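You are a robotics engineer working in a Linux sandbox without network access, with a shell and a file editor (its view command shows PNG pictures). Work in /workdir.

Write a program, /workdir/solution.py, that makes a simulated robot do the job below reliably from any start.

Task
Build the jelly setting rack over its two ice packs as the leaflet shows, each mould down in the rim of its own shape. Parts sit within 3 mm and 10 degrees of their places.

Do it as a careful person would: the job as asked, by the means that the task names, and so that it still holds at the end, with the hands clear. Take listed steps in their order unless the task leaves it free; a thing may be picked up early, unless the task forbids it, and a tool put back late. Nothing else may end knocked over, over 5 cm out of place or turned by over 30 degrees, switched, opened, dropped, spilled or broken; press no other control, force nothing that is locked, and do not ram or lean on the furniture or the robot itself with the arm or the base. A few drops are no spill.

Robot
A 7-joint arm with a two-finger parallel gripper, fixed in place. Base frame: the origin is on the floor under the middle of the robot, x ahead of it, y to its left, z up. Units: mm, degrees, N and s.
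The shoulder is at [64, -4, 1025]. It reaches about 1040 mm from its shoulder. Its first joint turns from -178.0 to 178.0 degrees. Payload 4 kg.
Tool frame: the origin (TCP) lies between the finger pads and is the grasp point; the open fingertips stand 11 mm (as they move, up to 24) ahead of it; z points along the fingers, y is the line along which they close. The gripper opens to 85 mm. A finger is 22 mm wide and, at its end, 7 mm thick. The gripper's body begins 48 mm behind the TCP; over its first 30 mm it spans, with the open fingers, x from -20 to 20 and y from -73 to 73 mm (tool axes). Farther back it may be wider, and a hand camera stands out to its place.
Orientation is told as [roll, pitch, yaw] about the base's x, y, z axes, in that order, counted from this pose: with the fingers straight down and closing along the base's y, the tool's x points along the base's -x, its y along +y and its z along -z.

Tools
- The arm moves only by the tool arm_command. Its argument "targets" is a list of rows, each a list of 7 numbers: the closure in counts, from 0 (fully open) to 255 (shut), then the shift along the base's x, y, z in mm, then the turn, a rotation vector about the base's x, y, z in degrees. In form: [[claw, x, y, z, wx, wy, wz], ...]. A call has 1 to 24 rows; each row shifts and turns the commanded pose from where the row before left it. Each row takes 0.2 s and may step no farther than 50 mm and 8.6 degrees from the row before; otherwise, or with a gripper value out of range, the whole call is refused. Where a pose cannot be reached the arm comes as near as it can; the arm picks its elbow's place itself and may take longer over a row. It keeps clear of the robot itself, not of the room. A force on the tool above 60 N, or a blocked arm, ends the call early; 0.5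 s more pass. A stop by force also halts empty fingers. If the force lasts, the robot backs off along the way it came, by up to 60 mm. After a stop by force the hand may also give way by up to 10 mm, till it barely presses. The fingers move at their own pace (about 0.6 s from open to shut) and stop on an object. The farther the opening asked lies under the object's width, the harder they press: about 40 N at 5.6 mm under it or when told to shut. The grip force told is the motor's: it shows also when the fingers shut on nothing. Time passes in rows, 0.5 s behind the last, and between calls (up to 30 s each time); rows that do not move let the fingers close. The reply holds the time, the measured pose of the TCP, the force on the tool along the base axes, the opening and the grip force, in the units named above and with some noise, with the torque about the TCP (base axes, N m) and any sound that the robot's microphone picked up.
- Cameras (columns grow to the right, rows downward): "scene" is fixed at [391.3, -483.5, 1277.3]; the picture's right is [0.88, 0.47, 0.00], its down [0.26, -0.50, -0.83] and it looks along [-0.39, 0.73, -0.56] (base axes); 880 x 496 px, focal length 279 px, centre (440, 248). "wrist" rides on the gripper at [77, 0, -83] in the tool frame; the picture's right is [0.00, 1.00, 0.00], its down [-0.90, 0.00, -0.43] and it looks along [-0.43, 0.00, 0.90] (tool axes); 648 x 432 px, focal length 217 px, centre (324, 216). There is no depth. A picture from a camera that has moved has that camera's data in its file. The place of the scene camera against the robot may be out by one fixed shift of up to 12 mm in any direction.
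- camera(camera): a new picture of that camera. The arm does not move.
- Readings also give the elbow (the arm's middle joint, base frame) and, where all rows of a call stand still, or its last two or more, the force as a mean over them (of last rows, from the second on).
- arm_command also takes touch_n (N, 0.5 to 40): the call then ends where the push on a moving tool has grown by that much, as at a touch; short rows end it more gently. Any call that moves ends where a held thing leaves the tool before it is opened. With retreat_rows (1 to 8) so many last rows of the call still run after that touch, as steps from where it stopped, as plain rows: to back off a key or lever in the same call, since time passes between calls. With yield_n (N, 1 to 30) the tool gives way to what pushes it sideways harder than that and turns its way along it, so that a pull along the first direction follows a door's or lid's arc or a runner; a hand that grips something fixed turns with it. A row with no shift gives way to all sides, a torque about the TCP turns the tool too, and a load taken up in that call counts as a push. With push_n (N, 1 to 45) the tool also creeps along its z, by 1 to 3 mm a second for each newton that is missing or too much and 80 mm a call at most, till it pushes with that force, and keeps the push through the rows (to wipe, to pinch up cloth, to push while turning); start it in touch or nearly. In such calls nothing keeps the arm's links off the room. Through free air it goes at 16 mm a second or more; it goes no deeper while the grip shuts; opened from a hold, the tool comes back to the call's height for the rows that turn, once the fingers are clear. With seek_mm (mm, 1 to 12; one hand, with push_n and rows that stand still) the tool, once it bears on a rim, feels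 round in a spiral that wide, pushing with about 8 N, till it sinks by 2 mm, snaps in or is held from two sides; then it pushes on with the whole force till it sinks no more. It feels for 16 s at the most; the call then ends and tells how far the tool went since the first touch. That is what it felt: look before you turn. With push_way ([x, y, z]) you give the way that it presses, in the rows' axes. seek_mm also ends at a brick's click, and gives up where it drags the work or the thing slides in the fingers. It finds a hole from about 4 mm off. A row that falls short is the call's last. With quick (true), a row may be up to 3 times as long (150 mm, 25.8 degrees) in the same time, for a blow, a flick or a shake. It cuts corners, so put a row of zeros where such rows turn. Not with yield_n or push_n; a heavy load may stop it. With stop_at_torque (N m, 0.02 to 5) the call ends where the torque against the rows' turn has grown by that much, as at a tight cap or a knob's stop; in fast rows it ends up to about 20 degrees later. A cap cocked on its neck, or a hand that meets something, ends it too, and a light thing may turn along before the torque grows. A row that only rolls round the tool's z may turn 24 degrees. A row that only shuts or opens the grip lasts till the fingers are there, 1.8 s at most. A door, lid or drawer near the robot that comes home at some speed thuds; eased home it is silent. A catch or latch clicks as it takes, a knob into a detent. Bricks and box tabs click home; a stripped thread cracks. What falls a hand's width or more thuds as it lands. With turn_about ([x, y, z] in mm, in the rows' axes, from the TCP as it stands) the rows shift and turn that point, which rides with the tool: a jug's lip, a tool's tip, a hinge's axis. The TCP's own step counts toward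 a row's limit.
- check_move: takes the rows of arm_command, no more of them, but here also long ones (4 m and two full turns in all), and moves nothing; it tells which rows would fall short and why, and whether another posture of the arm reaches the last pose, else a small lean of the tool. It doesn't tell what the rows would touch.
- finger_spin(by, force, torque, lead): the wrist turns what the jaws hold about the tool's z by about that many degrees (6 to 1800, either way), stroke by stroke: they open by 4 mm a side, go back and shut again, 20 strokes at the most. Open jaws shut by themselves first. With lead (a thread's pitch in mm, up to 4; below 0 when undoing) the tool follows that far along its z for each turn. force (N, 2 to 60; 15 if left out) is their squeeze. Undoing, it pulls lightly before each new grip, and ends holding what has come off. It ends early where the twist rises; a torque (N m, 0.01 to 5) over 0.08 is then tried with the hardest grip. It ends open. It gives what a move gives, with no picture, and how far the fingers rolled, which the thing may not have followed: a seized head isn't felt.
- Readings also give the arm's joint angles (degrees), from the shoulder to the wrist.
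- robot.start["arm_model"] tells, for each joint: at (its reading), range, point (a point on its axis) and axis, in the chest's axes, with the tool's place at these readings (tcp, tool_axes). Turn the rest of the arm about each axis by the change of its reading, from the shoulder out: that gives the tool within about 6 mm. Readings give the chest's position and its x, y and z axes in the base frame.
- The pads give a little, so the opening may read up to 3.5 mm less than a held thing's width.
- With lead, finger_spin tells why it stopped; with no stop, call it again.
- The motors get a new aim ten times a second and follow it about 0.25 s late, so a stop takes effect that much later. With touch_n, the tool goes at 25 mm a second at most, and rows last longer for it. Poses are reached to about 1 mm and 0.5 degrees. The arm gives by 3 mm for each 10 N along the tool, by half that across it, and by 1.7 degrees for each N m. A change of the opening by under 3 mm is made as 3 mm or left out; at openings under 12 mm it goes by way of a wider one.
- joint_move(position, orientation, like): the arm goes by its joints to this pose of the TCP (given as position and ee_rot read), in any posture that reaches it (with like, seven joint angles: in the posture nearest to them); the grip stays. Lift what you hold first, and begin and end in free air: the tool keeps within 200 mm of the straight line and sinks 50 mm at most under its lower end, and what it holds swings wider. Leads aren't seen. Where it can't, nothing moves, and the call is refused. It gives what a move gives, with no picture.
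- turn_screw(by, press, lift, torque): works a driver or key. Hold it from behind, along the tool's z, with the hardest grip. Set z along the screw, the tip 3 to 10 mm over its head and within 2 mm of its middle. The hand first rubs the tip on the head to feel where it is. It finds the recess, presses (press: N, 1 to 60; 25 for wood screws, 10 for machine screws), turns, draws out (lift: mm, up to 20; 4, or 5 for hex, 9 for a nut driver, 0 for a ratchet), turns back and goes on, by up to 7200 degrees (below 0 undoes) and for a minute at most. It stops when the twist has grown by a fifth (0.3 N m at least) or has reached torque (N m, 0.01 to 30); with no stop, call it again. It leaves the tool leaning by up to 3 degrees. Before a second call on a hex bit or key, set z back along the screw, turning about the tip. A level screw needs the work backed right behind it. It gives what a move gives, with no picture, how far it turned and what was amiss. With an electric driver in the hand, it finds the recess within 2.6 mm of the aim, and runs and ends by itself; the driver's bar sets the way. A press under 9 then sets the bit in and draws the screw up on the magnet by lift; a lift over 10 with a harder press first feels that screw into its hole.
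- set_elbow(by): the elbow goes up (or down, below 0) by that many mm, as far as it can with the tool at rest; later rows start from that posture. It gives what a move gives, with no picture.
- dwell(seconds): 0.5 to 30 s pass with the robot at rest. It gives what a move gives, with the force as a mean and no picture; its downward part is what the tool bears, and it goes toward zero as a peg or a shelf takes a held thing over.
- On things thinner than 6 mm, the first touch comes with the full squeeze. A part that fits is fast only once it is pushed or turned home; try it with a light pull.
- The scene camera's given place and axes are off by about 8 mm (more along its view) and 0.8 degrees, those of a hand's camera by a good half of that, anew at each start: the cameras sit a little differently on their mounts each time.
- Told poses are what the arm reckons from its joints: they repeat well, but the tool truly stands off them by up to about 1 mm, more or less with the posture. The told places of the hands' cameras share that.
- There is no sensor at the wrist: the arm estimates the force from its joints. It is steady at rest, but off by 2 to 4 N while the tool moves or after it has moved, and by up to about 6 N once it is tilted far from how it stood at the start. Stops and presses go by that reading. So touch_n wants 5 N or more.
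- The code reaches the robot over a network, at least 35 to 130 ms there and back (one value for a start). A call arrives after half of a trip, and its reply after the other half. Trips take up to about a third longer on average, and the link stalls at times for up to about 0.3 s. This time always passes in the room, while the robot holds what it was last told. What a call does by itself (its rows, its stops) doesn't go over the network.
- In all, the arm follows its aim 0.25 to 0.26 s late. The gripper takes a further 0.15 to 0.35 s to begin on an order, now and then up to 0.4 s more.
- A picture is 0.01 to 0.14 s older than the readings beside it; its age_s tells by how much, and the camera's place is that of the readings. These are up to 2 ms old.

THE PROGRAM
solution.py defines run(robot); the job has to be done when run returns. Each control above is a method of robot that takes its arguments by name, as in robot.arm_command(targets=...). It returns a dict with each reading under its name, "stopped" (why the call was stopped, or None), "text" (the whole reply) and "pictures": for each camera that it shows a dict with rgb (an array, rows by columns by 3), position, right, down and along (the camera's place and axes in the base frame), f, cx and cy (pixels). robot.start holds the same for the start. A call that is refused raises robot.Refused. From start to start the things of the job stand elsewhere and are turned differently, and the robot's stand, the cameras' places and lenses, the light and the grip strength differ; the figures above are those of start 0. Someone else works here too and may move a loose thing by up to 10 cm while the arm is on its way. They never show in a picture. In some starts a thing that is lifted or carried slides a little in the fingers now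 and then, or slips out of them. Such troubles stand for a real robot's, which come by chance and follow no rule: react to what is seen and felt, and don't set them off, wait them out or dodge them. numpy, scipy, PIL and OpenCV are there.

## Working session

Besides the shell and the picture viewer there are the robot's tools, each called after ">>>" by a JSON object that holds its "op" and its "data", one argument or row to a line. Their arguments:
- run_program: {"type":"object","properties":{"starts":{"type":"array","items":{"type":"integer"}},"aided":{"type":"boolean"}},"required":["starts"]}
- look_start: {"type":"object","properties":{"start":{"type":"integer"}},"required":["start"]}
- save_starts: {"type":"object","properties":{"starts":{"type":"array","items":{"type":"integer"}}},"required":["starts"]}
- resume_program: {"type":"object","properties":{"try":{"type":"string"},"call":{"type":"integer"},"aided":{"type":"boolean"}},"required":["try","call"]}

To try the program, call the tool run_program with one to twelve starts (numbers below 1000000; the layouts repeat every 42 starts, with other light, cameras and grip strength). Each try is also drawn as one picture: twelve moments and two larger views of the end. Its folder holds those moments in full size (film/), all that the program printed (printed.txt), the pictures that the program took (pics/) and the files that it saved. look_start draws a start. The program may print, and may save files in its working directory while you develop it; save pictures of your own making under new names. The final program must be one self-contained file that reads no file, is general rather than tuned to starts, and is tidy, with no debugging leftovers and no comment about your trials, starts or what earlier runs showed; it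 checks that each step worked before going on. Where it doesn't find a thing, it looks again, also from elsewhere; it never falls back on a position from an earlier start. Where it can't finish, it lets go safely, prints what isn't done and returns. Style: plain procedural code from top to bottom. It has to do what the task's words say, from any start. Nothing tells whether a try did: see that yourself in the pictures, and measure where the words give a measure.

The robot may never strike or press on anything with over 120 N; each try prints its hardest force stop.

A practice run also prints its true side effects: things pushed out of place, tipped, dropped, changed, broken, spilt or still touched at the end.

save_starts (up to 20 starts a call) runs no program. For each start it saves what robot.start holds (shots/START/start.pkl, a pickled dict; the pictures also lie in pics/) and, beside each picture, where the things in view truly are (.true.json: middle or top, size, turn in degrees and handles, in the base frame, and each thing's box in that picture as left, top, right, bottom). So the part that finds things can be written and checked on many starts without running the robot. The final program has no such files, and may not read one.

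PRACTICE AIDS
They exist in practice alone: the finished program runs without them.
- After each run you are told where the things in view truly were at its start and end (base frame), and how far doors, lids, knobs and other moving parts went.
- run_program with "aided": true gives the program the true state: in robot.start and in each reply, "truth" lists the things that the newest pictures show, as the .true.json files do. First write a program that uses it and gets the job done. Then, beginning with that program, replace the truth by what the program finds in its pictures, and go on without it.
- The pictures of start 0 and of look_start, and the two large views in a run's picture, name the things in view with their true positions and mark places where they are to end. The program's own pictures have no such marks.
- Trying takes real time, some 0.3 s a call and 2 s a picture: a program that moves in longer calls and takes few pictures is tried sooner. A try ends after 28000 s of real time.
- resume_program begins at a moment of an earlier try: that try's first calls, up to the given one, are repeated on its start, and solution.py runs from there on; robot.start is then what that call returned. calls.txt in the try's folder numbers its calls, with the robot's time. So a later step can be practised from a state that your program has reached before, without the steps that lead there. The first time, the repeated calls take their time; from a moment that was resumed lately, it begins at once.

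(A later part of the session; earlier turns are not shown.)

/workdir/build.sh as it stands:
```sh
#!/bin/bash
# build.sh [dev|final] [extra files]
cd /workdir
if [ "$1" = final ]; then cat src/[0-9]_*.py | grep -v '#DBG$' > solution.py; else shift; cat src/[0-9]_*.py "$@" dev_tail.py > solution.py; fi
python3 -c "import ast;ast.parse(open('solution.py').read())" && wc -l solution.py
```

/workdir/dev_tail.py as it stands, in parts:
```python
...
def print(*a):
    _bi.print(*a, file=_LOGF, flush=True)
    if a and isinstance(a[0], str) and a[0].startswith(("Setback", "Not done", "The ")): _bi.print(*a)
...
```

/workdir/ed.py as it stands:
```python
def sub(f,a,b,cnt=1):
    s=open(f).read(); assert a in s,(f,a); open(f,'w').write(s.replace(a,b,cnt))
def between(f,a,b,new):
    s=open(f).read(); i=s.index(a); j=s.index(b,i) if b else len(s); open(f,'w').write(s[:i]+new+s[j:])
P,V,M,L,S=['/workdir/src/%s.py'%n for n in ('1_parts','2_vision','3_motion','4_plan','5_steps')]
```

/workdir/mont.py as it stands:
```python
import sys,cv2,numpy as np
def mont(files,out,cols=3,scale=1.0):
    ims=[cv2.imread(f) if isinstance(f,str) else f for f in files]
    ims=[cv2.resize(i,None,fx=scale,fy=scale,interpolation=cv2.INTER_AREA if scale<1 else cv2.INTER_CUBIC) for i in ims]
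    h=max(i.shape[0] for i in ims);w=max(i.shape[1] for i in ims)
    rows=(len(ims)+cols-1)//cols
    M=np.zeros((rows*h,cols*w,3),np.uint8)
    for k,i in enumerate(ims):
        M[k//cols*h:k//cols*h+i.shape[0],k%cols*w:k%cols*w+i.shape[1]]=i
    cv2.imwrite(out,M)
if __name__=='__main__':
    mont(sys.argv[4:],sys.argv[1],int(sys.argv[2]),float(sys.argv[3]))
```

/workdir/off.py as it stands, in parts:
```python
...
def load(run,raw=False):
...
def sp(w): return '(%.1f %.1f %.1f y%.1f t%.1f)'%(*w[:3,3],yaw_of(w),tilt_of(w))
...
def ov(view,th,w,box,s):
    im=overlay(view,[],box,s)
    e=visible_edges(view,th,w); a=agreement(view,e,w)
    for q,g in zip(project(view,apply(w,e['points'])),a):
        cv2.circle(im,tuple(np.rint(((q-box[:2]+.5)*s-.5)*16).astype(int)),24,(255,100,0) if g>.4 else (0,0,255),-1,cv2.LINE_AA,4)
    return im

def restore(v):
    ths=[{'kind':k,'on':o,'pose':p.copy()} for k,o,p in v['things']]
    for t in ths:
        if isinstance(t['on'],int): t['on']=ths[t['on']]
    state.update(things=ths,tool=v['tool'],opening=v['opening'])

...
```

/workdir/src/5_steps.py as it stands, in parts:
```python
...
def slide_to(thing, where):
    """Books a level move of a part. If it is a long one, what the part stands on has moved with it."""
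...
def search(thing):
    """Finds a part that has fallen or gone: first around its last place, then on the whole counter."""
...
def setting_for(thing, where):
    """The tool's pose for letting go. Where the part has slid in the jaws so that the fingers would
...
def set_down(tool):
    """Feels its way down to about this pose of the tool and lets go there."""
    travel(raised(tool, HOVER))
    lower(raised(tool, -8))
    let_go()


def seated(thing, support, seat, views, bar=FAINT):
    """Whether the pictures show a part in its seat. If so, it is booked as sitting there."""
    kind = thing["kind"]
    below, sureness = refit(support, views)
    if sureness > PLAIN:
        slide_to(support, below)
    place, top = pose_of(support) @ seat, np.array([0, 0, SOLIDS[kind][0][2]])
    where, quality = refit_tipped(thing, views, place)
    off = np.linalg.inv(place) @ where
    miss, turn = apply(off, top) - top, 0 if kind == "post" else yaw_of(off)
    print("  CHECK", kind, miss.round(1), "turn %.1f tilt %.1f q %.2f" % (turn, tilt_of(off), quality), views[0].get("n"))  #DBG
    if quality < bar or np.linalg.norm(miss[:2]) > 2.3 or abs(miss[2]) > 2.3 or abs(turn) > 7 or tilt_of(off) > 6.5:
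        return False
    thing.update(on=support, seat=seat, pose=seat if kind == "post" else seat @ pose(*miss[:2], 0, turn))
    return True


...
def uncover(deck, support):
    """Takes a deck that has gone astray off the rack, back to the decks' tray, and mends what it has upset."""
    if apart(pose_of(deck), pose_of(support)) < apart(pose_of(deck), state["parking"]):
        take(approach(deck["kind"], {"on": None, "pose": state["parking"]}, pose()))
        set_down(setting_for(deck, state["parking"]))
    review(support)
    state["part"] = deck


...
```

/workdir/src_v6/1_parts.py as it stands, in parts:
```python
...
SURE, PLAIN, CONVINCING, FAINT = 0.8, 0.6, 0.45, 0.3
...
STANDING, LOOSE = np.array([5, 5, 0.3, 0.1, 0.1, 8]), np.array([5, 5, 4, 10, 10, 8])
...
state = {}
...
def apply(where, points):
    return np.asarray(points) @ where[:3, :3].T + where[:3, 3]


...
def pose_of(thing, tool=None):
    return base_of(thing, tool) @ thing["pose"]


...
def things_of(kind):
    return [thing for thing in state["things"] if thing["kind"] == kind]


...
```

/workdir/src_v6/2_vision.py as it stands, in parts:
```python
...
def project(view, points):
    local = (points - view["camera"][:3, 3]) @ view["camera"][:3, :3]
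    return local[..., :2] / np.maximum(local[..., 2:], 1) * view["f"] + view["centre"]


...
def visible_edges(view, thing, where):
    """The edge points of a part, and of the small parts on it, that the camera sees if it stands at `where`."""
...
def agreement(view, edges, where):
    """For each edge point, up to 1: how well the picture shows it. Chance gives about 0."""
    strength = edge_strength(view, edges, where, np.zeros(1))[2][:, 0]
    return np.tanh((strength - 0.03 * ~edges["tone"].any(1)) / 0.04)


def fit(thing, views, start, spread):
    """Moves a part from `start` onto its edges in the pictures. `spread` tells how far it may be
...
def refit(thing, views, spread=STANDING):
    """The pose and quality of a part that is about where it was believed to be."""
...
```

```bash
cd /workdir; python3 - <<'E'
from ed import *
sub(S,"""    below, sureness = refit(support, views)
    if sureness > PLAIN:
        slide_to(support, below)
""","""    if kind != "teal deck":  # it hides the deck below it
        below, sureness = refit(support, views)
        if sureness > CONVINCING:
            slide_to(support, below)
""")
sub(S,"""        set_down(setting_for(deck, state["parking"]))
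""","""        set_down(setting_for(deck, state["parking"]))
        search(deck)
""")
E
./build.sh dev
```

```text
1464 solution.py
```

>>> {"op": "run_program", "data": {
  "starts": [138,131,142,143,144,145,168,169],
  "aided": true
}}

```text
start 138: the program ran to its end; ended at 700 s after 458 calls; force stops 0; side effects: none; picture: runs/024_start138/film.png
truly, at the start (base frame, mm): ice pan middle [597.0, 325.0, 759.0], turned -91.0 degrees; flat ice pack middle [413.0, 419.0, 753.0], turned -88.0 degrees; flat ice pack middle [416.0, 343.0, 753.0], turned -88.0 degrees; mould deck middle [491.0, 671.0, 761.0], turned -91.0 degrees; deep heart mould middle [528.0, 88.0, 755.0], turned -93.0 degrees; deep heart mould middle [453.0, 92.0, 755.0], turned -93.0 degrees; deep star mould middle [446.0, -58.0, 755.0], turned -93.0 degrees; deep star mould middle [603.0, 84.0, 755.0], turned -93.0 degrees; deep leaf mould middle [594.0, -66.0, 755.0], turned -93.0 degrees; deep leaf mould middle [519.0, -62.0, 755.0], turned -93.0 degrees; mould deck middle [647.0, 668.0, 761.0], turned -91.0 degrees; deep square mould middle [673.0, 6.0, 755.0], turned -93.0 degrees; deep square mould middle [598.0, 9.0, 755.0], turned -93.0 degrees; deep triangle mould middle [452.0, 17.0, 755.0], turned -93.0 degrees; deep triangle mould middle [681.0, 80.0, 755.0], turned -93.0 degrees; deep hexagon mould middle [523.0, 13.0, 755.0], turned -93.0 degrees
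truly, at the end (base frame, mm): ice pan middle [597.0, 325.0, 759.0], turned -91.0 degrees; mould deck middle [598.0, 326.0, 786.0], turned -91.0 degrees; deep heart mould middle [560.0, 268.0, 783.0], turned 89.0 degrees; deep star mould middle [562.0, 328.0, 783.0], turned -54.0 degrees; deep leaf mould middle [562.0, 384.0, 783.0], turned -90.0 degrees; mould deck middle [597.0, 326.0, 846.0], turned -91.0 degrees; deep square mould middle [560.0, 268.0, 843.0], turned -91.0 degrees; deep square mould middle [636.0, 384.0, 843.0], turned -90.0 degrees; deep triangle mould middle [563.0, 330.0, 843.0], turned -31.0 degrees; deep triangle mould middle [639.0, 326.0, 843.0], turned -91.0 degrees; deep hexagon mould middle [634.0, 268.0, 843.0], turned -91.0 degrees; deep hexagon mould middle [561.0, 385.0, 843.0], turned -90.0 degrees; rack leg middle [544.0, 425.0, 803.0], turned -89.0 degrees; rack leg middle [651.0, 227.0, 803.0], turned -89.0 degrees; rack leg middle [654.0, 424.0, 803.0], turned -89.0 degrees; rack leg middle [541.0, 229.0, 803.0], turned -89.0 degrees
The rack is built.

start 131: the program ran to its end; ended at 731 s after 485 calls; force stops 0; side effects: none; picture: runs/024_start131/film.png
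truly, at the start (base frame, mm): ice pan middle [686.0, 295.0, 759.0], turned -92.0 degrees; flat ice pack middle [500.0, 366.0, 753.0], turned -89.0 degrees; flat ice pack middle [501.0, 290.0, 753.0], turned -89.0 degrees; mould deck middle [528.0, 584.0, 761.0], turned -88.0 degrees; deep heart mould middle [576.0, 41.0, 755.0], turned -95.0 degrees; deep heart mould middle [502.0, 47.0, 755.0], turned -95.0 degrees; deep star mould middle [489.0, -103.0, 755.0], turned -95.0 degrees; deep star mould middle [651.0, 34.0, 755.0], turned -95.0 degrees; deep leaf mould middle [637.0, -115.0, 755.0], turned -95.0 degrees; deep leaf mould middle [562.0, -109.0, 755.0], turned -95.0 degrees; mould deck middle [684.0, 590.0, 761.0], turned -88.0 degrees; deep square mould middle [718.0, -47.0, 755.0], turned -95.0 degrees; deep square mould middle [643.0, -40.0, 755.0], turned -95.0 degrees; deep triangle mould middle [498.0, -28.0, 755.0], turned -95.0 degrees; deep triangle mould middle [729.0, 28.0, 755.0], turned -95.0 degrees; deep hexagon mould middle [569.0, -34.0, 755.0], turned -95.0 degrees
truly, at the end (base frame, mm): ice pan middle [686.0, 295.0, 759.0], turned -92.0 degrees; mould deck middle [685.0, 295.0, 786.0], turned -91.0 degrees; deep heart mould middle [647.0, 237.0, 783.0], turned 88.0 degrees; deep star mould middle [650.0, 296.0, 783.0], turned -56.0 degrees; deep leaf mould middle [649.0, 353.0, 783.0], turned -91.0 degrees; deep leaf mould middle [720.0, 235.0, 783.0], turned -91.0 degrees; mould deck middle [684.0, 294.0, 846.0], turned -91.0 degrees; deep square mould middle [723.0, 351.0, 843.0], turned -91.0 degrees; deep square mould middle [646.0, 237.0, 843.0], turned -92.0 degrees; deep triangle mould middle [649.0, 299.0, 843.0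], turned -32.0 degrees; deep triangle mould middle [726.0, 293.0, 843.0], turned -92.0 degrees; deep hexagon mould middle [649.0, 353.0, 843.0], turned -91.0 degrees; deep hexagon mould middle [720.0, 235.0, 843.0], turned -91.0 degrees; rack leg middle [742.0, 391.0, 803.0], turned -90.0 degrees; rack leg middle [737.0, 195.0, 803.0], turned -91.0 degrees; rack leg middle [627.0, 198.0, 803.0], turned -90.0 degrees
The rack is built.

start 142: the program ran to its end; ended at 708 s after 461 calls; force stops 0; side effects: none; picture: runs/024_start142/film.png
truly, at the start (base frame, mm): ice pan middle [691.0, 180.0, 759.0], turned -84.0 degrees; flat ice pack middle [509.0, 259.0, 753.0], turned -87.0 degrees; flat ice pack middle [512.0, 183.0, 753.0], turned -87.0 degrees; mould deck middle [572.0, 465.0, 761.0], turned -90.0 degrees; deep heart mould middle [616.0, -91.0, 755.0], turned -85.0 degrees; deep heart mould middle [542.0, -97.0, 755.0], turned -85.0 degrees; deep star mould middle [555.0, -247.0, 755.0], turned -85.0 degrees; deep star mould middle [691.0, -85.0, 755.0], turned -85.0 degrees; deep leaf mould middle [702.0, -234.0, 755.0], turned -85.0 degrees; deep leaf mould middle [627.0, -240.0, 755.0], turned -85.0 degrees; mould deck middle [728.0, 464.0, 761.0], turned -90.0 degrees; deep square mould middle [771.0, -153.0, 755.0], turned -85.0 degrees; deep square mould middle [696.0, -159.0, 755.0], turned -85.0 degrees; deep triangle mould middle [551.0, -171.0, 755.0], turned -85.0 degrees; deep triangle mould middle [769.0, -78.0, 755.0], turned -85.0 degrees; deep hexagon mould middle [621.0, -166.0, 755.0], turned -85.0 degrees
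truly, at the end (base frame, mm): ice pan middle [691.0, 180.0, 759.0], turned -84.0 degrees; mould deck middle [691.0, 179.0, 786.0], turned -83.0 degrees; deep heart mould middle [661.0, 117.0, 783.0], turned 97.0 degrees; deep star mould middle [656.0, 176.0, 783.0], turned -47.0 degrees; deep leaf mould middle [649.0, 232.0, 783.0], turned -83.0 degrees; mould deck middle [691.0, 179.0, 846.0], turned -84.0 degrees; deep square mould middle [722.0, 242.0, 843.0], turned -83.0 degrees; deep square mould middle [661.0, 118.0, 843.0], turned -84.0 degrees; deep triangle mould middle [656.0, 179.0, 843.0], turned -24.0 degrees; deep triangle mould middle [732.0, 185.0, 843.0], turned -85.0 degrees; deep hexagon mould middle [734.0, 126.0, 843.0], turned -84.0 degrees; deep hexagon mould middle [649.0, 233.0, 843.0], turned -84.0 degrees; rack leg middle [734.0, 282.0, 803.0], turned -80.0 degrees; rack leg middle [648.0, 76.0, 803.0], turned -80.0 degrees; rack leg middle [757.0, 88.0, 803.0], turned -80.0 degrees; rack leg middle [625.0, 270.0, 803.0], turned -81.0 degrees
The rack is built.

start 143: the program ran to its end; ended at 703 s after 468 calls; force stops 0; side effects: none; picture: runs/024_start143/film.png
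truly, at the start (base frame, mm): ice pan middle [564.0, 342.0, 759.0], turned -90.0 degrees; flat ice pack middle [379.0, 413.0, 753.0], turned -89.0 degrees; flat ice pack middle [379.0, 337.0, 753.0], turned -89.0 degrees; mould deck middle [398.0, 644.0, 761.0], turned -94.0 degrees; deep heart mould middle [490.0, 83.0, 755.0], turned -90.0 degrees; deep heart mould middle [415.0, 83.0, 755.0], turned -90.0 degrees; deep star mould middle [416.0, -67.0, 755.0], turned -90.0 degrees; deep star mould middle [566.0, 83.0, 755.0], turned -90.0 degrees; deep leaf mould middle [564.0, -67.0, 755.0], turned -90.0 degrees; deep leaf mould middle [489.0, -67.0, 755.0], turned -90.0 degrees; mould deck middle [554.0, 634.0, 761.0], turned -94.0 degrees; deep square mould middle [639.0, 8.0, 755.0], turned -90.0 degrees; deep square mould middle [564.0, 8.0, 755.0], turned -90.0 degrees; deep triangle mould middle [418.0, 8.0, 755.0], turned -90.0 degrees; deep triangle mould middle [644.0, 83.0, 755.0], turned -90.0 degrees; deep hexagon mould middle [489.0, 8.0, 755.0], turned -90.0 degrees
truly, at the end (base frame, mm): ice pan middle [564.0, 342.0, 759.0], turned -90.0 degrees; mould deck middle [563.0, 342.0, 786.0], turned -90.0 degrees; deep heart mould middle [526.0, 283.0, 783.0], turned 90.0 degrees; deep star mould middle [528.0, 343.0, 783.0], turned -54.0 degrees; deep leaf mould middle [527.0, 400.0, 783.0], turned -90.0 degrees; mould deck middle [563.0, 343.0, 846.0], turned -90.0 degrees; deep square mould middle [600.0, 400.0, 843.0], turned -90.0 degrees; deep square mould middle [526.0, 285.0, 843.0], turned -90.0 degrees; deep triangle mould middle [528.0, 346.0, 843.0], turned -30.0 degrees; deep triangle mould middle [605.0, 342.0, 843.0], turned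 -89.0 degrees; deep hexagon mould middle [599.0, 284.0, 843.0], turned -89.0 degrees; deep hexagon mould middle [525.0, 401.0, 843.0], turned -90.0 degrees; rack leg middle [508.0, 244.0, 803.0], turned -89.0 degrees; rack leg middle [508.0, 440.0, 803.0], turned -89.0 degrees; rack leg middle [618.0, 244.0, 803.0], turned -89.0 degrees; shapes tray middle [527.0, 8.0, 748.0], turned -90.0 degrees
The rack is built.

start 144: the program ran to its end; ended at 1534 s after 880 calls; force stops 0; side effects: none; picture: runs/024_start144/film.png
truly, at the start (base frame, mm): ice pan middle [749.0, 203.0, 759.0], turned -99.0 degrees; flat ice pack middle [559.0, 318.0, 753.0], turned -95.0 degrees; flat ice pack middle [552.0, 242.0, 753.0], turned -95.0 degrees; mould deck middle [541.0, 524.0, 761.0], turned -91.0 degrees; deep heart mould middle [633.0, -31.0, 755.0], turned -87.0 degrees; deep heart mould middle [558.0, -34.0, 755.0], turned -87.0 degrees; deep star mould middle [565.0, -184.0, 755.0], turned -87.0 degrees; deep star mould middle [708.0, -27.0, 755.0], turned -87.0 degrees; deep leaf mould middle [713.0, -177.0, 755.0], turned -87.0 degrees; deep leaf mould middle [638.0, -180.0, 755.0], turned -87.0 degrees; mould deck middle [697.0, 521.0, 761.0], turned -91.0 degrees; deep square mould middle [784.0, -99.0, 755.0], turned -87.0 degrees; deep square mould middle [709.0, -102.0, 755.0], turned -87.0 degrees; deep triangle mould middle [564.0, -109.0, 755.0], turned -87.0 degrees; deep triangle mould middle [785.0, -24.0, 755.0], turned -87.0 degrees; deep hexagon mould middle [635.0, -106.0, 755.0], turned -87.0 degrees
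truly, at the end (base frame, mm): ice pan middle [749.0, 203.0, 759.0], turned -99.0 degrees; mould deck middle [750.0, 204.0, 786.0], turned -99.0 degrees; deep heart mould middle [704.0, 153.0, 783.0], turned 80.0 degrees; deep star mould middle [715.0, 211.0, 783.0], turned -64.0 degrees; deep leaf mould middle [723.0, 268.0, 783.0], turned -99.0 degrees; deep leaf mould middle [777.0, 142.0, 783.0], turned -99.0 degrees; mould deck middle [750.0, 204.0, 846.0], turned -99.0 degrees; deep square mould middle [704.0, 154.0, 843.0], turned -98.0 degrees; deep square mould middle [796.0, 255.0, 843.0], turned -100.0 degrees; deep triangle mould middle [786.0, 202.0, 843.0], turned 20.0 degrees; deep triangle mould middle [717.0, 214.0, 843.0], turned -39.0 degrees; deep hexagon mould middle [777.0, 141.0, 843.0], turned -99.0 degrees; deep hexagon mould middle [724.0, 268.0, 843.0], turned -99.0 degrees; rack leg middle [789.0, 98.0, 803.0], turned -105.0 degrees; rack leg middle [712.0, 310.0, 803.0], turned -104.0 degrees; rack leg middle [680.0, 117.0, 803.0], turned -104.0 degrees
Setback: the square can't be found.
Setback: the square can't be found.
Setback: the square can't be found.
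Setback: the square can't be found.
Setback: the square can't be found.
Setback: the square can't be found.
The rack is built.

start 145: the program ran to its end; ended at 764 s after 484 calls; force stops 0; side effects: none; picture: runs/024_start145/film.png
truly, at the start (base frame, mm): ice pan middle [701.0, 206.0, 759.0], turned -92.0 degrees; flat ice pack middle [501.0, 317.0, 753.0], turned -90.0 degrees; flat ice pack middle [500.0, 241.0, 753.0], turned -90.0 degrees; mould deck middle [491.0, 536.0, 761.0], turned -91.0 degrees; deep heart mould middle [589.0, -21.0, 755.0], turned -90.0 degrees; deep heart mould middle [514.0, -22.0, 755.0], turned -90.0 degrees; deep star mould middle [516.0, -172.0, 755.0], turned -90.0 degrees; deep star mould middle [664.0, -21.0, 755.0], turned -90.0 degrees; deep leaf mould middle [664.0, -171.0, 755.0], turned -90.0 degrees; deep leaf mould middle [589.0, -171.0, 755.0], turned -90.0 degrees; mould deck middle [647.0, 532.0, 761.0], turned -91.0 degrees; deep square mould middle [738.0, -95.0, 755.0], turned -90.0 degrees; deep square mould middle [663.0, -96.0, 755.0], turned -90.0 degrees; deep triangle mould middle [518.0, -97.0, 755.0], turned -90.0 degrees; deep triangle mould middle [742.0, -20.0, 755.0], turned -90.0 degrees; deep hexagon mould middle [588.0, -96.0, 755.0], turned -90.0 degrees
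truly, at the end (base frame, mm): ice pan middle [701.0, 206.0, 759.0], turned -92.0 degrees; mould deck middle [700.0, 206.0, 786.0], turned -92.0 degrees; deep heart mould middle [661.0, 149.0, 783.0], turned 88.0 degrees; deep star mould middle [665.0, 209.0, 783.0], turned -56.0 degrees; deep leaf mould middle [665.0, 265.0, 783.0], turned -91.0 degrees; mould deck middle [699.0, 206.0, 846.0], turned -92.0 degrees; deep square mould middle [661.0, 150.0, 843.0], turned -92.0 degrees; deep square mould middle [738.0, 263.0, 843.0], turned -92.0 degrees; deep triangle mould middle [665.0, 212.0, 843.0], turned -32.0 degrees; deep triangle mould middle [741.0, 205.0, 843.0], turned -91.0 degrees; deep hexagon mould middle [735.0, 148.0, 843.0], turned -92.0 degrees; deep hexagon mould middle [664.0, 265.0, 843.0], turned -92.0 degrees; rack leg middle [648.0, 306.0, 803.0], turned -92.0 degrees; rack leg middle [752.0, 106.0, 803.0], turned -92.0 degrees; rack leg middle [642.0, 110.0, 803.0], turned -93.0 degrees; rack leg middle [758.0, 302.0, 803.0], turned -93.0 degrees
Setback: the pack has slipped.
The pack has slipped out of the fingers.
The rack is built.

start 168: the program ran to its end; ended at 721 s after 472 calls; force stops 0; side effects: none; picture: runs/024_start168/film.png
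truly, at the start (base frame, mm): ice pan middle [690.0, 289.0, 759.0], turned -92.0 degrees; flat ice pack middle [473.0, 370.0, 753.0], turned -85.0 degrees; flat ice pack middle [479.0, 294.0, 753.0], turned -85.0 degrees; mould deck middle [530.0, 621.0, 761.0], turned -100.0 degrees; deep heart mould middle [563.0, 13.0, 755.0], turned -83.0 degrees; deep heart mould middle [489.0, 4.0, 755.0], turned -83.0 degrees; deep star mould middle [508.0, -145.0, 755.0], turned -83.0 degrees; deep star mould middle [638.0, 22.0, 755.0], turned -83.0 degrees; deep leaf mould middle [655.0, -126.0, 755.0], turned -83.0 degrees; deep leaf mould middle [580.0, -136.0, 755.0], turned -83.0 degrees; mould deck middle [684.0, 595.0, 761.0], turned -100.0 degrees; deep square mould middle [720.0, -43.0, 755.0], turned -83.0 degrees; deep square mould middle [646.0, -52.0, 755.0], turned -83.0 degrees; deep triangle mould middle [501.0, -70.0, 755.0], turned -83.0 degrees; deep triangle mould middle [715.0, 32.0, 755.0], turned -83.0 degrees; deep hexagon mould middle [571.0, -61.0, 755.0], turned -83.0 degrees
truly, at the end (base frame, mm): ice pan middle [690.0, 289.0, 759.0], turned -92.0 degrees; mould deck middle [689.0, 290.0, 786.0], turned -92.0 degrees; deep heart mould middle [651.0, 233.0, 783.0], turned 88.0 degrees; deep star mould middle [654.0, 292.0, 783.0], turned -56.0 degrees; deep leaf mould middle [654.0, 349.0, 783.0], turned -92.0 degrees; mould deck middle [690.0, 290.0, 846.0], turned -92.0 degrees; deep square mould middle [729.0, 348.0, 843.0], turned -91.0 degrees; deep square mould middle [652.0, 234.0, 843.0], turned -92.0 degrees; deep triangle mould middle [656.0, 295.0, 843.0], turned -31.0 degrees; deep triangle mould middle [732.0, 289.0, 843.0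], turned -91.0 degrees; deep hexagon mould middle [726.0, 231.0, 843.0], turned -92.0 degrees; deep hexagon mould middle [656.0, 349.0, 843.0], turned -91.0 degrees; rack leg middle [638.0, 390.0, 803.0], turned -87.0 degrees; rack leg middle [742.0, 191.0, 803.0], turned -88.0 degrees; rack leg middle [632.0, 194.0, 803.0], turned -87.0 degrees; rack leg middle [748.0, 387.0, 803.0], turned -87.0 degrees
The rack is built.

start 169: the program ran to its end; ended at 688 s after 454 calls; force stops 0; side effects: none; picture: runs/024_start169/film.png
truly, at the start (base frame, mm): ice pan middle [535.0, 265.0, 759.0], turned -88.0 degrees; flat ice pack middle [380.0, 358.0, 753.0], turned -90.0 degrees; flat ice pack middle [380.0, 282.0, 753.0], turned -90.0 degrees; mould deck middle [437.0, 617.0, 761.0], turned -95.0 degrees; deep heart mould middle [474.0, 32.0, 755.0], turned -86.0 degrees; deep heart mould middle [399.0, 26.0, 755.0], turned -86.0 degrees; deep star mould middle [410.0, -124.0, 755.0], turned -86.0 degrees; deep star mould middle [549.0, 37.0, 755.0], turned -86.0 degrees; deep leaf mould middle [558.0, -113.0, 755.0], turned -86.0 degrees; deep leaf mould middle [483.0, -118.0, 755.0], turned -86.0 degrees; mould deck middle [592.0, 604.0, 761.0], turned -95.0 degrees; deep square mould middle [628.0, -33.0, 755.0], turned -86.0 degrees; deep square mould middle [553.0, -38.0, 755.0], turned -86.0 degrees; deep triangle mould middle [408.0, -48.0, 755.0], turned -86.0 degrees; deep triangle mould middle [627.0, 43.0, 755.0], turned -86.0 degrees; deep hexagon mould middle [478.0, -43.0, 755.0], turned -86.0 degrees
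truly, at the end (base frame, mm): ice pan middle [535.0, 265.0, 759.0], turned -88.0 degrees; mould deck middle [535.0, 265.0, 786.0], turned -88.0 degrees; deep heart mould middle [500.0, 206.0, 783.0], turned 92.0 degrees; deep star mould middle [500.0, 265.0, 783.0], turned -52.0 degrees; deep leaf mould middle [497.0, 321.0, 783.0], turned -88.0 degrees; mould deck middle [536.0, 264.0, 846.0], turned -88.0 degrees; deep square mould middle [572.0, 323.0, 843.0], turned -87.0 degrees; deep square mould middle [501.0, 205.0, 843.0], turned -88.0 degrees; deep triangle mould middle [502.0, 267.0, 843.0], turned -28.0 degrees; deep triangle mould middle [577.0, 266.0, 843.0], turned -87.0 degrees; deep hexagon mould middle [575.0, 208.0, 843.0], turned -88.0 degrees; deep hexagon mould middle [497.0, 321.0, 843.0], turned -88.0 degrees; rack leg middle [483.0, 165.0, 803.0], turned -86.0 degrees; rack leg middle [594.0, 169.0, 803.0], turned -88.0 degrees; rack leg middle [477.0, 361.0, 803.0], turned -88.0 degrees; rack leg middle [586.0, 365.0, 803.0], turned -89.0 degrees
The rack is built.
```

```bash
cd /workdir; ./lg.sh 024_start{138,131,142,143,145,168,169} | grep -v fallen; awk '/STEP square/{f=1} f' runs/024_start144/log.txt | cut -c1-150 | grep -v "travel" | head -80
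```

```text
== 024_start138
  nearby triangle (675.7 80.5 743.3 y-2.8 t0.0) -> (610.3 78.1 743.3 y110.5 t0.0) q 0.95
  The rack is built.
  real seconds 1230.7278594970703 cpu 69.287690862 sim None
== 024_start131
  held star firm [0.1 -0.6 0.0 | 0.0 -0.4 0.5] q 0.93 slid [0.1 -0.6 0.0 | 0.0 -0.4 0.5] q 0.93 26 || deep star mould [3.1 1.1 0.1] yaw -18 tilt 1 mine 0.4 26
  CHECK post [ 0.5 -0.5 0.2] turn 0.0 tilt 0.0 q 0.53 61
  CHECK post [-0.9 1.3 3.3] turn 0.0 tilt 0.0 q 0.65 61
  gripped left 1.8 width 39.1
  The rack is built.
  real seconds 1338.8325185775757 cpu 72.202979607 sim None
== 024_start142
  CHECK post [ 0.4 0.3 -0.3] turn 0.0 tilt 3.7 q 0.70 61
  The rack is built.
  real seconds 1297.190036535263 cpu 73.045735316 sim None
== 024_start143
  nearby star (563.3 82.2 743.7 y0.1 t0.0) -> (535.2 70.2 743.7 y-0.4 t0.0) q 0.94
  held teal deck firm [-0.3 -0.1 -0.3 | 0.1 -0.2 0.1] q 0.84 slid [-0.4 -0.1 -0.4 | 0.1 -0.2 0.1] q 0.85 66 || mould deck [0.4 0.6 1.6] yaw 0 tilt 0 mine 0.1 66
  CHECK square [ 0.3 -0.6 -0.9] turn -0.4 tilt 7.3 q 0.88 93
  The rack is built.
  real seconds 1288.9705624580383 cpu 73.803563023 sim None
== 024_start145
  held pack firm [-0.5 0.1 0.2 | -0.1 -0.9 -0.1] q 0.92 slid [-0.5 0.1 0.2 | -0.1 -0.9 -0.1] q 0.92 9 || flat ice pack [ 1.4 -0.5 0. ] yaw 0 tilt 0 mine 0.3 9
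  REPLY 117.8 stopped in row 11: the held thing left the tool; the commanded pose is now the measured one [-0.8, [-0.8, -1.2, -1.7] 39.3 []
  Setback: the pack has slipped.
  The pack has slipped out of the fingers.
  SEARCH pack (693.3 163.7 747.9 y87.5 t4.8) q 0.92
  CHECK pack [0.2 3.2 2.2] turn -0.5 tilt 4.6 q 0.86 17
  held pack firm [0.2 0.5 0.3 | 0.1 -0.9 -0.2] q 0.92 slid [0.2 0.5 0.3 | 0.1 -0.9 -0.2] q 0.92 20 || flat ice pack [ 2.6 0.4 -0.3] yaw -0 tilt 1 mine 0.2 20
  held star firm [-0.5 0.1 -0.1 | 0.1 -0.3 0.4] q 0.91 slid [-0.5 0.1 -0.1 | 0.1 -0.3 0.4] q 0.91 33 || deep star mould [ 1.4 0.9 -0.5] yaw -19 tilt 0 mine 0.2 33
  CHECK heart [ 0.7 0.7 -0.8] turn -2.4 tilt 5.0 q 0.92 68
  The rack is built.
  real seconds 1275.607063293457 cpu 75.443456121 sim None
== 024_start168
  CHECK post [-1. 2.2 3.9] turn 0.0 tilt 1.2 q 0.75 61
  The rack is built.
  real seconds 1244.3033430576324 cpu 66.598082564 sim None
== 024_start169
  held heart firm [0.2 -0.7 0.1 | 0.1 0.1 -1.1] q 0.91 slid [-0.1 -0.6 0.4 | 0.1 -0.1 -0.8] q 0.91 42 || deep heart mould [ 1.4 -0.3 -1.1] yaw 1 tilt 0 mine 0.2 42
  lowered left 2.1 [-0.7 0. 2.1] [ 0.1 -0.
  CHECK post [-0.8 1.7 2.8] turn 0.0 tilt 0.0 q 0.55 61
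  The rack is built.
  real seconds 1257.2765369415283 cpu 73.655981397 sim None
STEP square (797.4 255.3 830.9 y-99.5 t0.0)
  plan square cost 0.7 width 37.8 slack 14.0
    refit square (710.2 -102.3 742.9 y2.3 t0.0) -> (710.3 -102.4 743.2 y2.7 t0.0) q 0.95 [84]
    refit square (785.4 -99.1 742.9 y2.8 t0.0) -> (785.3 -99.1 743.0 y2.5 t0.0) q 0.95 [84]
    gripped left 0.5 width 37.7
    TRUE deep square mould [-1.8  0.1 -0.4] yaw 0 tilt 0 mine 0.1 85
    held square firm [-0.1 -0.1 -0.1 | 0.1 -0.0 -0.4] q 0.84 slid [-0.1 -0.1 -0.1 | 0.1 -0.0 -0.4] q 0.84 85
    refit teal deck (751.3 204.2 827.9 y80.5 t0.0) -> (751.2 203.9 828.0 y80.6 t0.0) q 0.91 [85]
    lowered left 0.0 [0.8 0.3 0. ] [-0.   0.2  0.4]
    refit teal deck (751.2 203.9 827.9 y80.6 t0.0) -> (751.3 204.1 827.7 y80.5 t0.1) q 0.91 [86, 87]
  CHECK square [ 0.1 -0.   0.2] turn 0.0 tilt 0.5 q 0.65 86
STEP square (705.2 153.1 830.9 y80.5 t0.0)
  plan square cost 0.5 width 37.8 slack 14.0
    refit square (785.4 -99.1 742.9 y2.8 t0.0) -> (785.4 -99.3 743.8 y2.5 t0.0) q 0.95 [88]
    gripped left 0.7 width 37.1
    TRUE deep square mould [-0.6 -0.  -0.8] yaw 1 tilt 0 mine 0.3 89
    held square firm [0.1 -0.3 -0.4 | -0.1 -0.5 -0.1] q 0.92 slid [0.1 -0.3 -0.4 | -0.1 -0.5 -0.1] q 0.92 89
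    refit teal deck (751.3 204.1 827.9 y80.5 t0.0) -> (751.6 204.0 828.4 y80.5 t0.1) q 0.83 [89]
    lowered left 0.8 [-0.3 -0.2  0.8] [-0.  -0.2 -0.4]
    refit teal deck (751.6 204.0 827.9 y80.5 t0.0) -> (751.5 203.9 828.2 y80.5 t0.1) q 0.86 [90, 91]
  CHECK square [-0.2 -0.2  0.2] turn -0.1 tilt 0.1 q 0.67 90
    refit teal deck (751.5 203.9 827.9 y80.5 t0.0) -> (751.2 204.5 827.4 y80.5 t0.0) q 0.74 [92, 93]
  CHECK square [-0.5 -0.1 -2.2] turn 0.4 tilt 4.0 q 0.38 92
    refit teal deck (751.2 204.5 827.9 y80.5 t0.0) -> (751.4 203.9 828.1 y80.4 t0.1) q 0.66 [94, 95]
  CHECK square [-0.2 -0.3 -0.6] turn -0.0 tilt 4.5 q 0.41 94
A square has left its place.
    fallen square (703.7 153.7 830.2 y81.0 t4.3) 0.45
    fallen square (703.7 160.6 840.4 y89.1 t28.1) 0.52
  SEARCH square (702.9 160.4 841.5 y87.4 t0.0) q 0.52
STEP square (705.3 152.9 830.9 y80.4 t0.0)
  plan square cost 0.7 width 37.8 slack 14.0
    refit square (702.9 160.4 841.5 y87.4 t0.0) -> (703.4 160.5 841.5 y84.4 t0.0) q 0.28 [108]
    refit square (702.9 160.4 841.5 y87.4 t0.0) -> (703.2 160.4 841.3 y85.4 t0.0) q 0.12 [108, 109, 110]
Setback: the square can't be found.
    fallen square (705.3 152.9 831.2 y80.5 t0.5) 0.42
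    fallen square (704.4 159.8 839.7 y89.1 t28.4) 0.44
Setback: the square can't be found.
    fallen square (705.9 153.1 830.4 y80.5 t0.7) 0.42
Setback: the square can't be found.
    fallen square (704.1 160.0 840.6 y90.1 t28.6) 0.46
  SEARCH square (695.5 159.5 844.8 y80.8 t24.5) q 0.46
STEP square (705.3 152.9 830.9 y80.4 t0.0)
  plan square cost 2.4 width 37.8 slack 14.0
    refit square (695.5 159.5 844.8 y80.8 t24.5) -> (689.0 164.4 844.7 y84.9 t0.0) q -0.08 [153]
    refit square (695.5 159.5 844.8 y80.8 t24.5) -> (695.4 159.5 844.6 y77.8 t24.5) q 0.09 [153, 154, 155]
Setback: the square can't be found.
    fallen square (705.3 152.5 831.5 y80.5 t0.3) 0.50
    fallen square (704.0 160.4 841.2 y91.5 t30.0) 0.42
  SEARCH square (704.8 152.8 830.9 y80.3 t1.5) q 0.50
    refit teal deck (751.4 203.9 827.9 y80.4 t0.0) -> (751.1 203.8 828.4 y80.4 t0.1) q 0.77 [178, 179]
  CHECK square [-0.2 -0.3  0.2] turn -0.2 tilt 0.0 q 0.30 178
STEP square (705.0 152.7 830.9 y80.4 t0.0)
  plan square cost 0.7 width 37.8 slack 14.0
    refit square (704.8 152.8 830.9 y80.3 t1.5) -> (704.6 152.9 830.8 y80.0 t1.5) q 0.87 [180]
    gripped left 0.2 width 37.1
    TRUE deep square mould [ 0.2 -0.5 -0.5] yaw -0 tilt 2 mine 0.3 181
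    held square firm [-0.2 0.5 0.2 | -0.3 -0.4 0.9] q 0.91 slid [-0.2 0.5 0.2 | -0.3 -0.4 0.9] q 0.91 181
    refit teal deck (751.1 203.8 827.9 y80.4 t0.0) -> (751.1 204.1 828.1 y80.5 t0.0) q 0.75 [181]
    lowered left -0.1 [-0.7  0.4 -0.1] [ 0.   0.2 -0.3]
    refit teal deck (751.1 204.1 827.9 y80.5 t0.0) -> (751.3 204.2 828.2 y80.5 t0.0) q 0.66 [182, 183]
  CHECK square [ 0.5  0.7 -0.2] turn 1.0 tilt 0.0 q 0.50 182
    refit teal deck (751.3 204.2 827.9 y80.5 t0.0) -> (751.3 203.7 827.9 y80.5 t0.0) q 0.71 [184, 185]
  CHECK square [-0.6  0.7 -1.1] turn -0.2 tilt 1.2 q 0.36 184
    refit teal deck (751.3 203.7 827.9 y80.5 t0.0) -> (751.3 203.8 828.3 y80.5 t0.0) q 0.76 [186, 187]
  CHECK square [ 0.1 -0.1  0.2] turn -0.2 tilt 0.0 q 0.38 186
A square has left its place.
    by colour square [859. 179. 827.] (859.0 175.8 825.1 y-44.7 t47.6) 0.29
Setback: the square can't be found.
    by colour square [858. 180. 829.] (843.3 169.0 830.6 y167.7 t56.0) 0.28
Setback: the square can't be found.
    fallen square (797.6 255.0 830.9 y80.2 t0.5) 0.47
    by colour square [859. 180. 828.] (859.8 175.5 825.4 y-42.7 t48.7) 0.24
  SEARCH square (797.3 255.0 831.2 y80.1 t0.0) q 0.47
    refit teal deck (751.3 203.8 827.9 y80.5 t0.0) -> (751.3 203.7 828.0 y80.5 t0.0) q 0.80 [220, 221]
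  CHECK square [-0.1  0.  -0.4] turn -0.4 tilt 0.9 q 0.43 220
    refit teal deck (751.3 203.7 827.9 y80.5 t0.0) -> (751.5 203.8 827.8 y80.5 t0.0) q 0.70 [222, 223]
  CHECK triangle [-0.6 -0.4 -0.3] turn 0.3 tilt 0.0 q 0.95 222
    refit teal deck (751.5 203.8 827.9 y80.5 t0.0) -> (751.4 203.8 827.9 y80.5 t0.0) q 0.70 [222, 223]
  CHECK triangle [ 1.  -0.  -0.5] turn -0.2 tilt 0.0 q 0.60 222
    refit teal deck (751.4 203.8 827.9 y80.5 t0.0) -> (751.4 203.8 827.8 y80.5 t0.0) q 0.70 [222, 223]
```

```bash
cd /workdir; cat show.py; ls runs/024_start144/pics | head -3; python3 show.py 024_start144 92,93,94,95
```

```text
from off import *
V=load(sys.argv[1]); ims=[]
box=tuple(map(int,sys.argv[3].split(','))) if len(sys.argv)>3 else (0,0,648,432)
s=float(sys.argv[4]) if len(sys.argv)>4 else 1
for i in map(int,sys.argv[2].split(',')): ims.append(overlay(V[i],[],box,s))
mont(ims,'view/a.png',int(sys.argv[5]) if len(sys.argv)>5 else 2,1)
000_scene.json
000_scene.png
000_wrist.json
```

View /workdir/view/a.png

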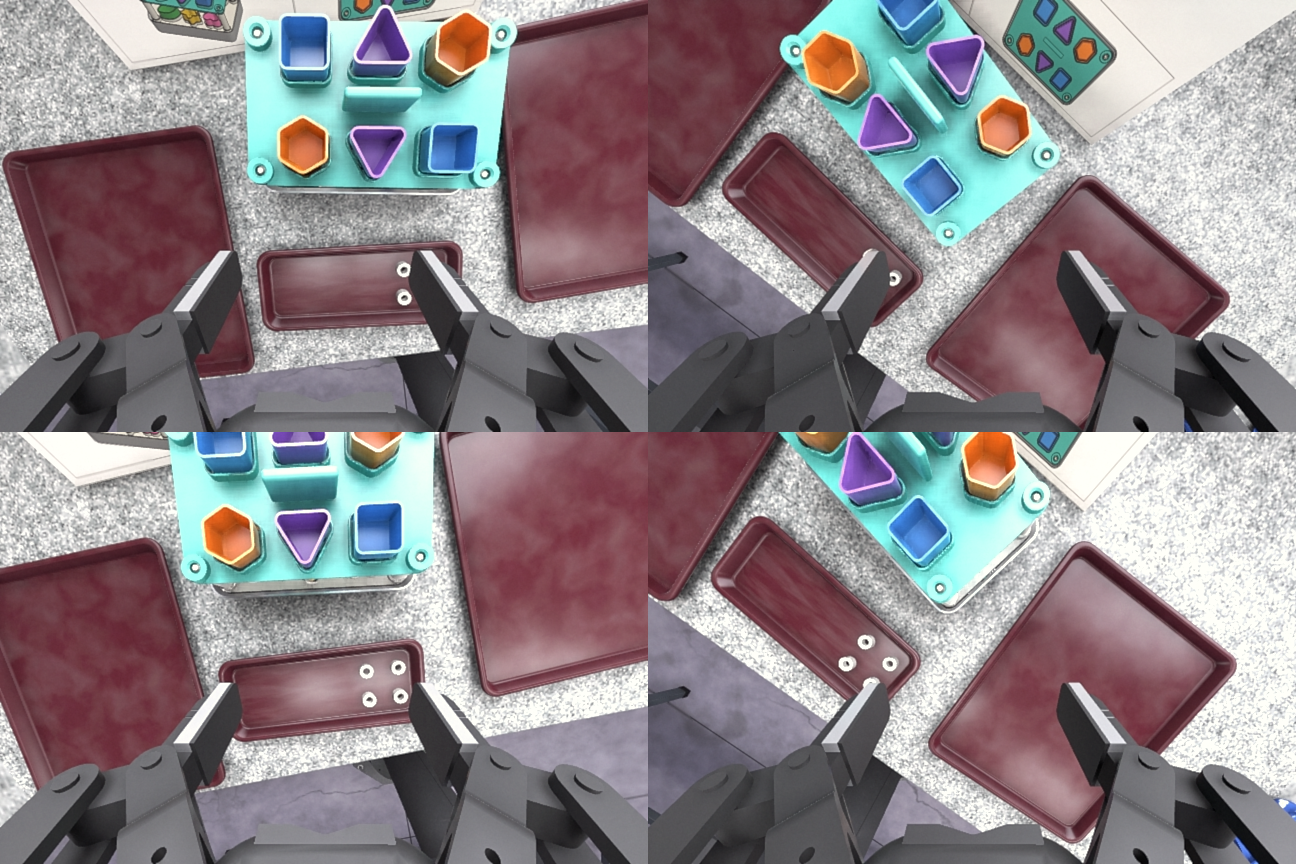

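```bash
cd /workdir; cat off.py
```

```text
import pickle,sys,glob,time,json
import numpy as np
np.set_printoptions(suppress=True,linewidth=200,precision=2)
exec(''.join(open(f).read() for f in sorted(glob.glob('/workdir/src/[0-9]_*.py'))))
from mont import mont
def oldview(r):
    p=r['pictures']['wrist']
    l,_,rr=np.linalg.svd(np.stack([p['right'],p['down'],p['along']],1)); told=frame(p['position'],l@rr)
    s,c=np.sin(np.radians(25.53)),np.cos(np.radians(25.53))
    nom=frame(CAMERA_IN_TOOL,np.array([[0,1,0],[-c,0,-s],[-s,0,c]]).T)
    return dict(rgb=p['rgb'].astype(np.float32)/255*state['balance'],told=told,camera=told@state['mount'],f=p['f'],centre=np.array([p['cx'],p['cy']])-.5,tool=told@np.linalg.inv(nom),opening=r['state']['gripper_width'] if 'state' in r else 85)
def load(run,raw=False):
    d=glob.glob('/workdir/runs/'+run)[0]
    m=pickle.load(open(d+'/meta.pkl','rb'))
    files=[f for f in sorted(glob.glob(d+'/pics/*_wrist.png'),key=lambda f:int(f.split('/')[-1].split('_')[0])) if not f.endswith('/000_wrist.png')]
    assert len(files)==len(m['views']),(len(files),len(m['views']))
    state.clear()
    if raw: state.update(balance=np.ones(3,np.float32),mount=np.eye(4),counter=740,things=[])
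    else: state.update(m['state'])
    for v,f in zip(m['views'],files):
        v['file']=f; v['rgb']=cv2.imread(f)[:,:,::-1].astype(np.float32)/255*state['balance']
        if raw: v['camera']=v['told']
    return m['views']
def overlay(view,items,box=None,s=3):
    im=np.clip(view['rgb'][:,:,::-1]*255,0,255).astype(np.uint8)
    x0,y0,x1,y1=(0,0,648,432) if box is None else box
    im=cv2.resize(im[y0:y1,x0:x1],None,fx=s,fy=s,interpolation=cv2.INTER_CUBIC)
    for th,w in items:
        e=visible_edges(view,th,w)
        for q in project(view,apply(w,e['points'])):
            cv2.circle(im,tuple(np.rint(((q-[x0,y0]+.5)*s-.5)*16).astype(int)),14,(0,0,255) if th['kind'] not in('heart','hexagon') else (0,255,0),-1,cv2.LINE_AA,4)
    return im
def sp(w): return '(%.1f %.1f %.1f y%.1f t%.1f)'%(*w[:3,3],yaw_of(w),tilt_of(w))
state.update(balance=np.ones(3,np.float32),mount=np.eye(4),counter=740,things=[],bumps=[])
def calibrated(s):
    v=load(f'006_start{s}',True); st,cams=pickle.load(open('/workdir/cal_all.pkl','rb'))[s]
    state.update(st); state['things']=[]; state['bumps']=[]
    for x,c in zip(v,cams): x['camera']=c; x['rgb']*=state['balance']
    return v
def truth(s):
    T=json.load(open(glob.glob(f'/workdir/shots/{s}/pics/*scene.true.json')[0]))['things']
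    return [(x['name'].replace('deep ','').replace(' mould',''),np.array(x['centre']),x['yaw']) for x in T]
def rel(a, b): return "[%.1f %.1f %.1f | %.1f %.1f %.1f]" % (*(state["tool"][:3,:3].T @ (b[:3,3]-a[:3,3])), *(state["tool"][:3,:3].T @ turn_between(a, b)))
def ov(view,th,w,box,s):
    im=overlay(view,[],box,s)
    e=visible_edges(view,th,w); a=agreement(view,e,w)
    for q,g in zip(project(view,apply(w,e['points'])),a):
        cv2.circle(im,tuple(np.rint(((q-box[:2]+.5)*s-.5)*16).astype(int)),24,(255,100,0) if g>.4 else (0,0,255),-1,cv2.LINE_AA,4)
    return im

def restore(v):
    ths=[{'kind':k,'on':o,'pose':p.copy()} for k,o,p in v['things']]
    for t in ths:
        if isinstance(t['on'],int): t['on']=ths[t['on']]
    state.update(things=ths,tool=v['tool'],opening=v['opening'])

def jobs():
    (pan,), (white,), (teal,) = (things_of(kind) for kind in ("pan", "white deck", "teal deck"))
    J=[("pack",pan,pose(x,y,PAN_FLOOR)) for x,y in POCKETS]+[("white deck",pan,pose(z=LEDGE)),("teal deck",white,pose(z=SOCKET+POST))]
    J+=[("post",white,pose(x,y,SOCKET)) for x,y in SOCKETS]
    return J+[(n,d,pose(x,y,PLATE,t)) for d in (white,teal) for n,x,y,t in rims_of(d["kind"])]
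```

```bash
cd /workdir; cat > t14.py <<'E'
from off import *
V=load('024_start144'); ims=[]
for i in (92,93,94,95):
    v=V[i]; restore(V[92]); state.update(tool=v['tool'],opening=v['opening'])
    sq=[t for t in things_of('square') if pose_of(t)[1,3]<200][0]
    w,q=fit(sq,[v],pose_of(sq),STANDING); c=project(v,apply(w,[0,0,24])).astype(int)
    e=visible_edges(v,sq,w); a=agreement(v,e,w)
    inner=e['tone'].any(1)
    print(i,sp(w),'q %.2f'%q,'inner %.2f (%d) outer %.2f (%d)'%(a[inner].mean(),inner.sum(),a[~inner].mean(),(~inner).sum()))
    ims.append(ov(v,sq,w,(c[0]-45,c[1]-45,c[0]+45,c[1]+45),6))
mont(ims,'view/a.png',2,1)
E
python3 t14.py
```

```text
92 (705.1 153.5 830.8 y80.7 t0.0) q 0.41 inner 1.00 (60) outer -0.33 (44)
93 (705.4 152.5 830.9 y80.4 t0.0) q 0.22 inner 1.00 (60) outer -0.55 (60)
94 (705.9 152.6 830.7 y80.6 t0.0) q 0.29 inner 1.00 (60) outer -0.64 (44)
95 (705.4 152.5 830.8 y80.4 t0.0) q 0.29 inner 1.00 (60) outer -0.64 (44)
```

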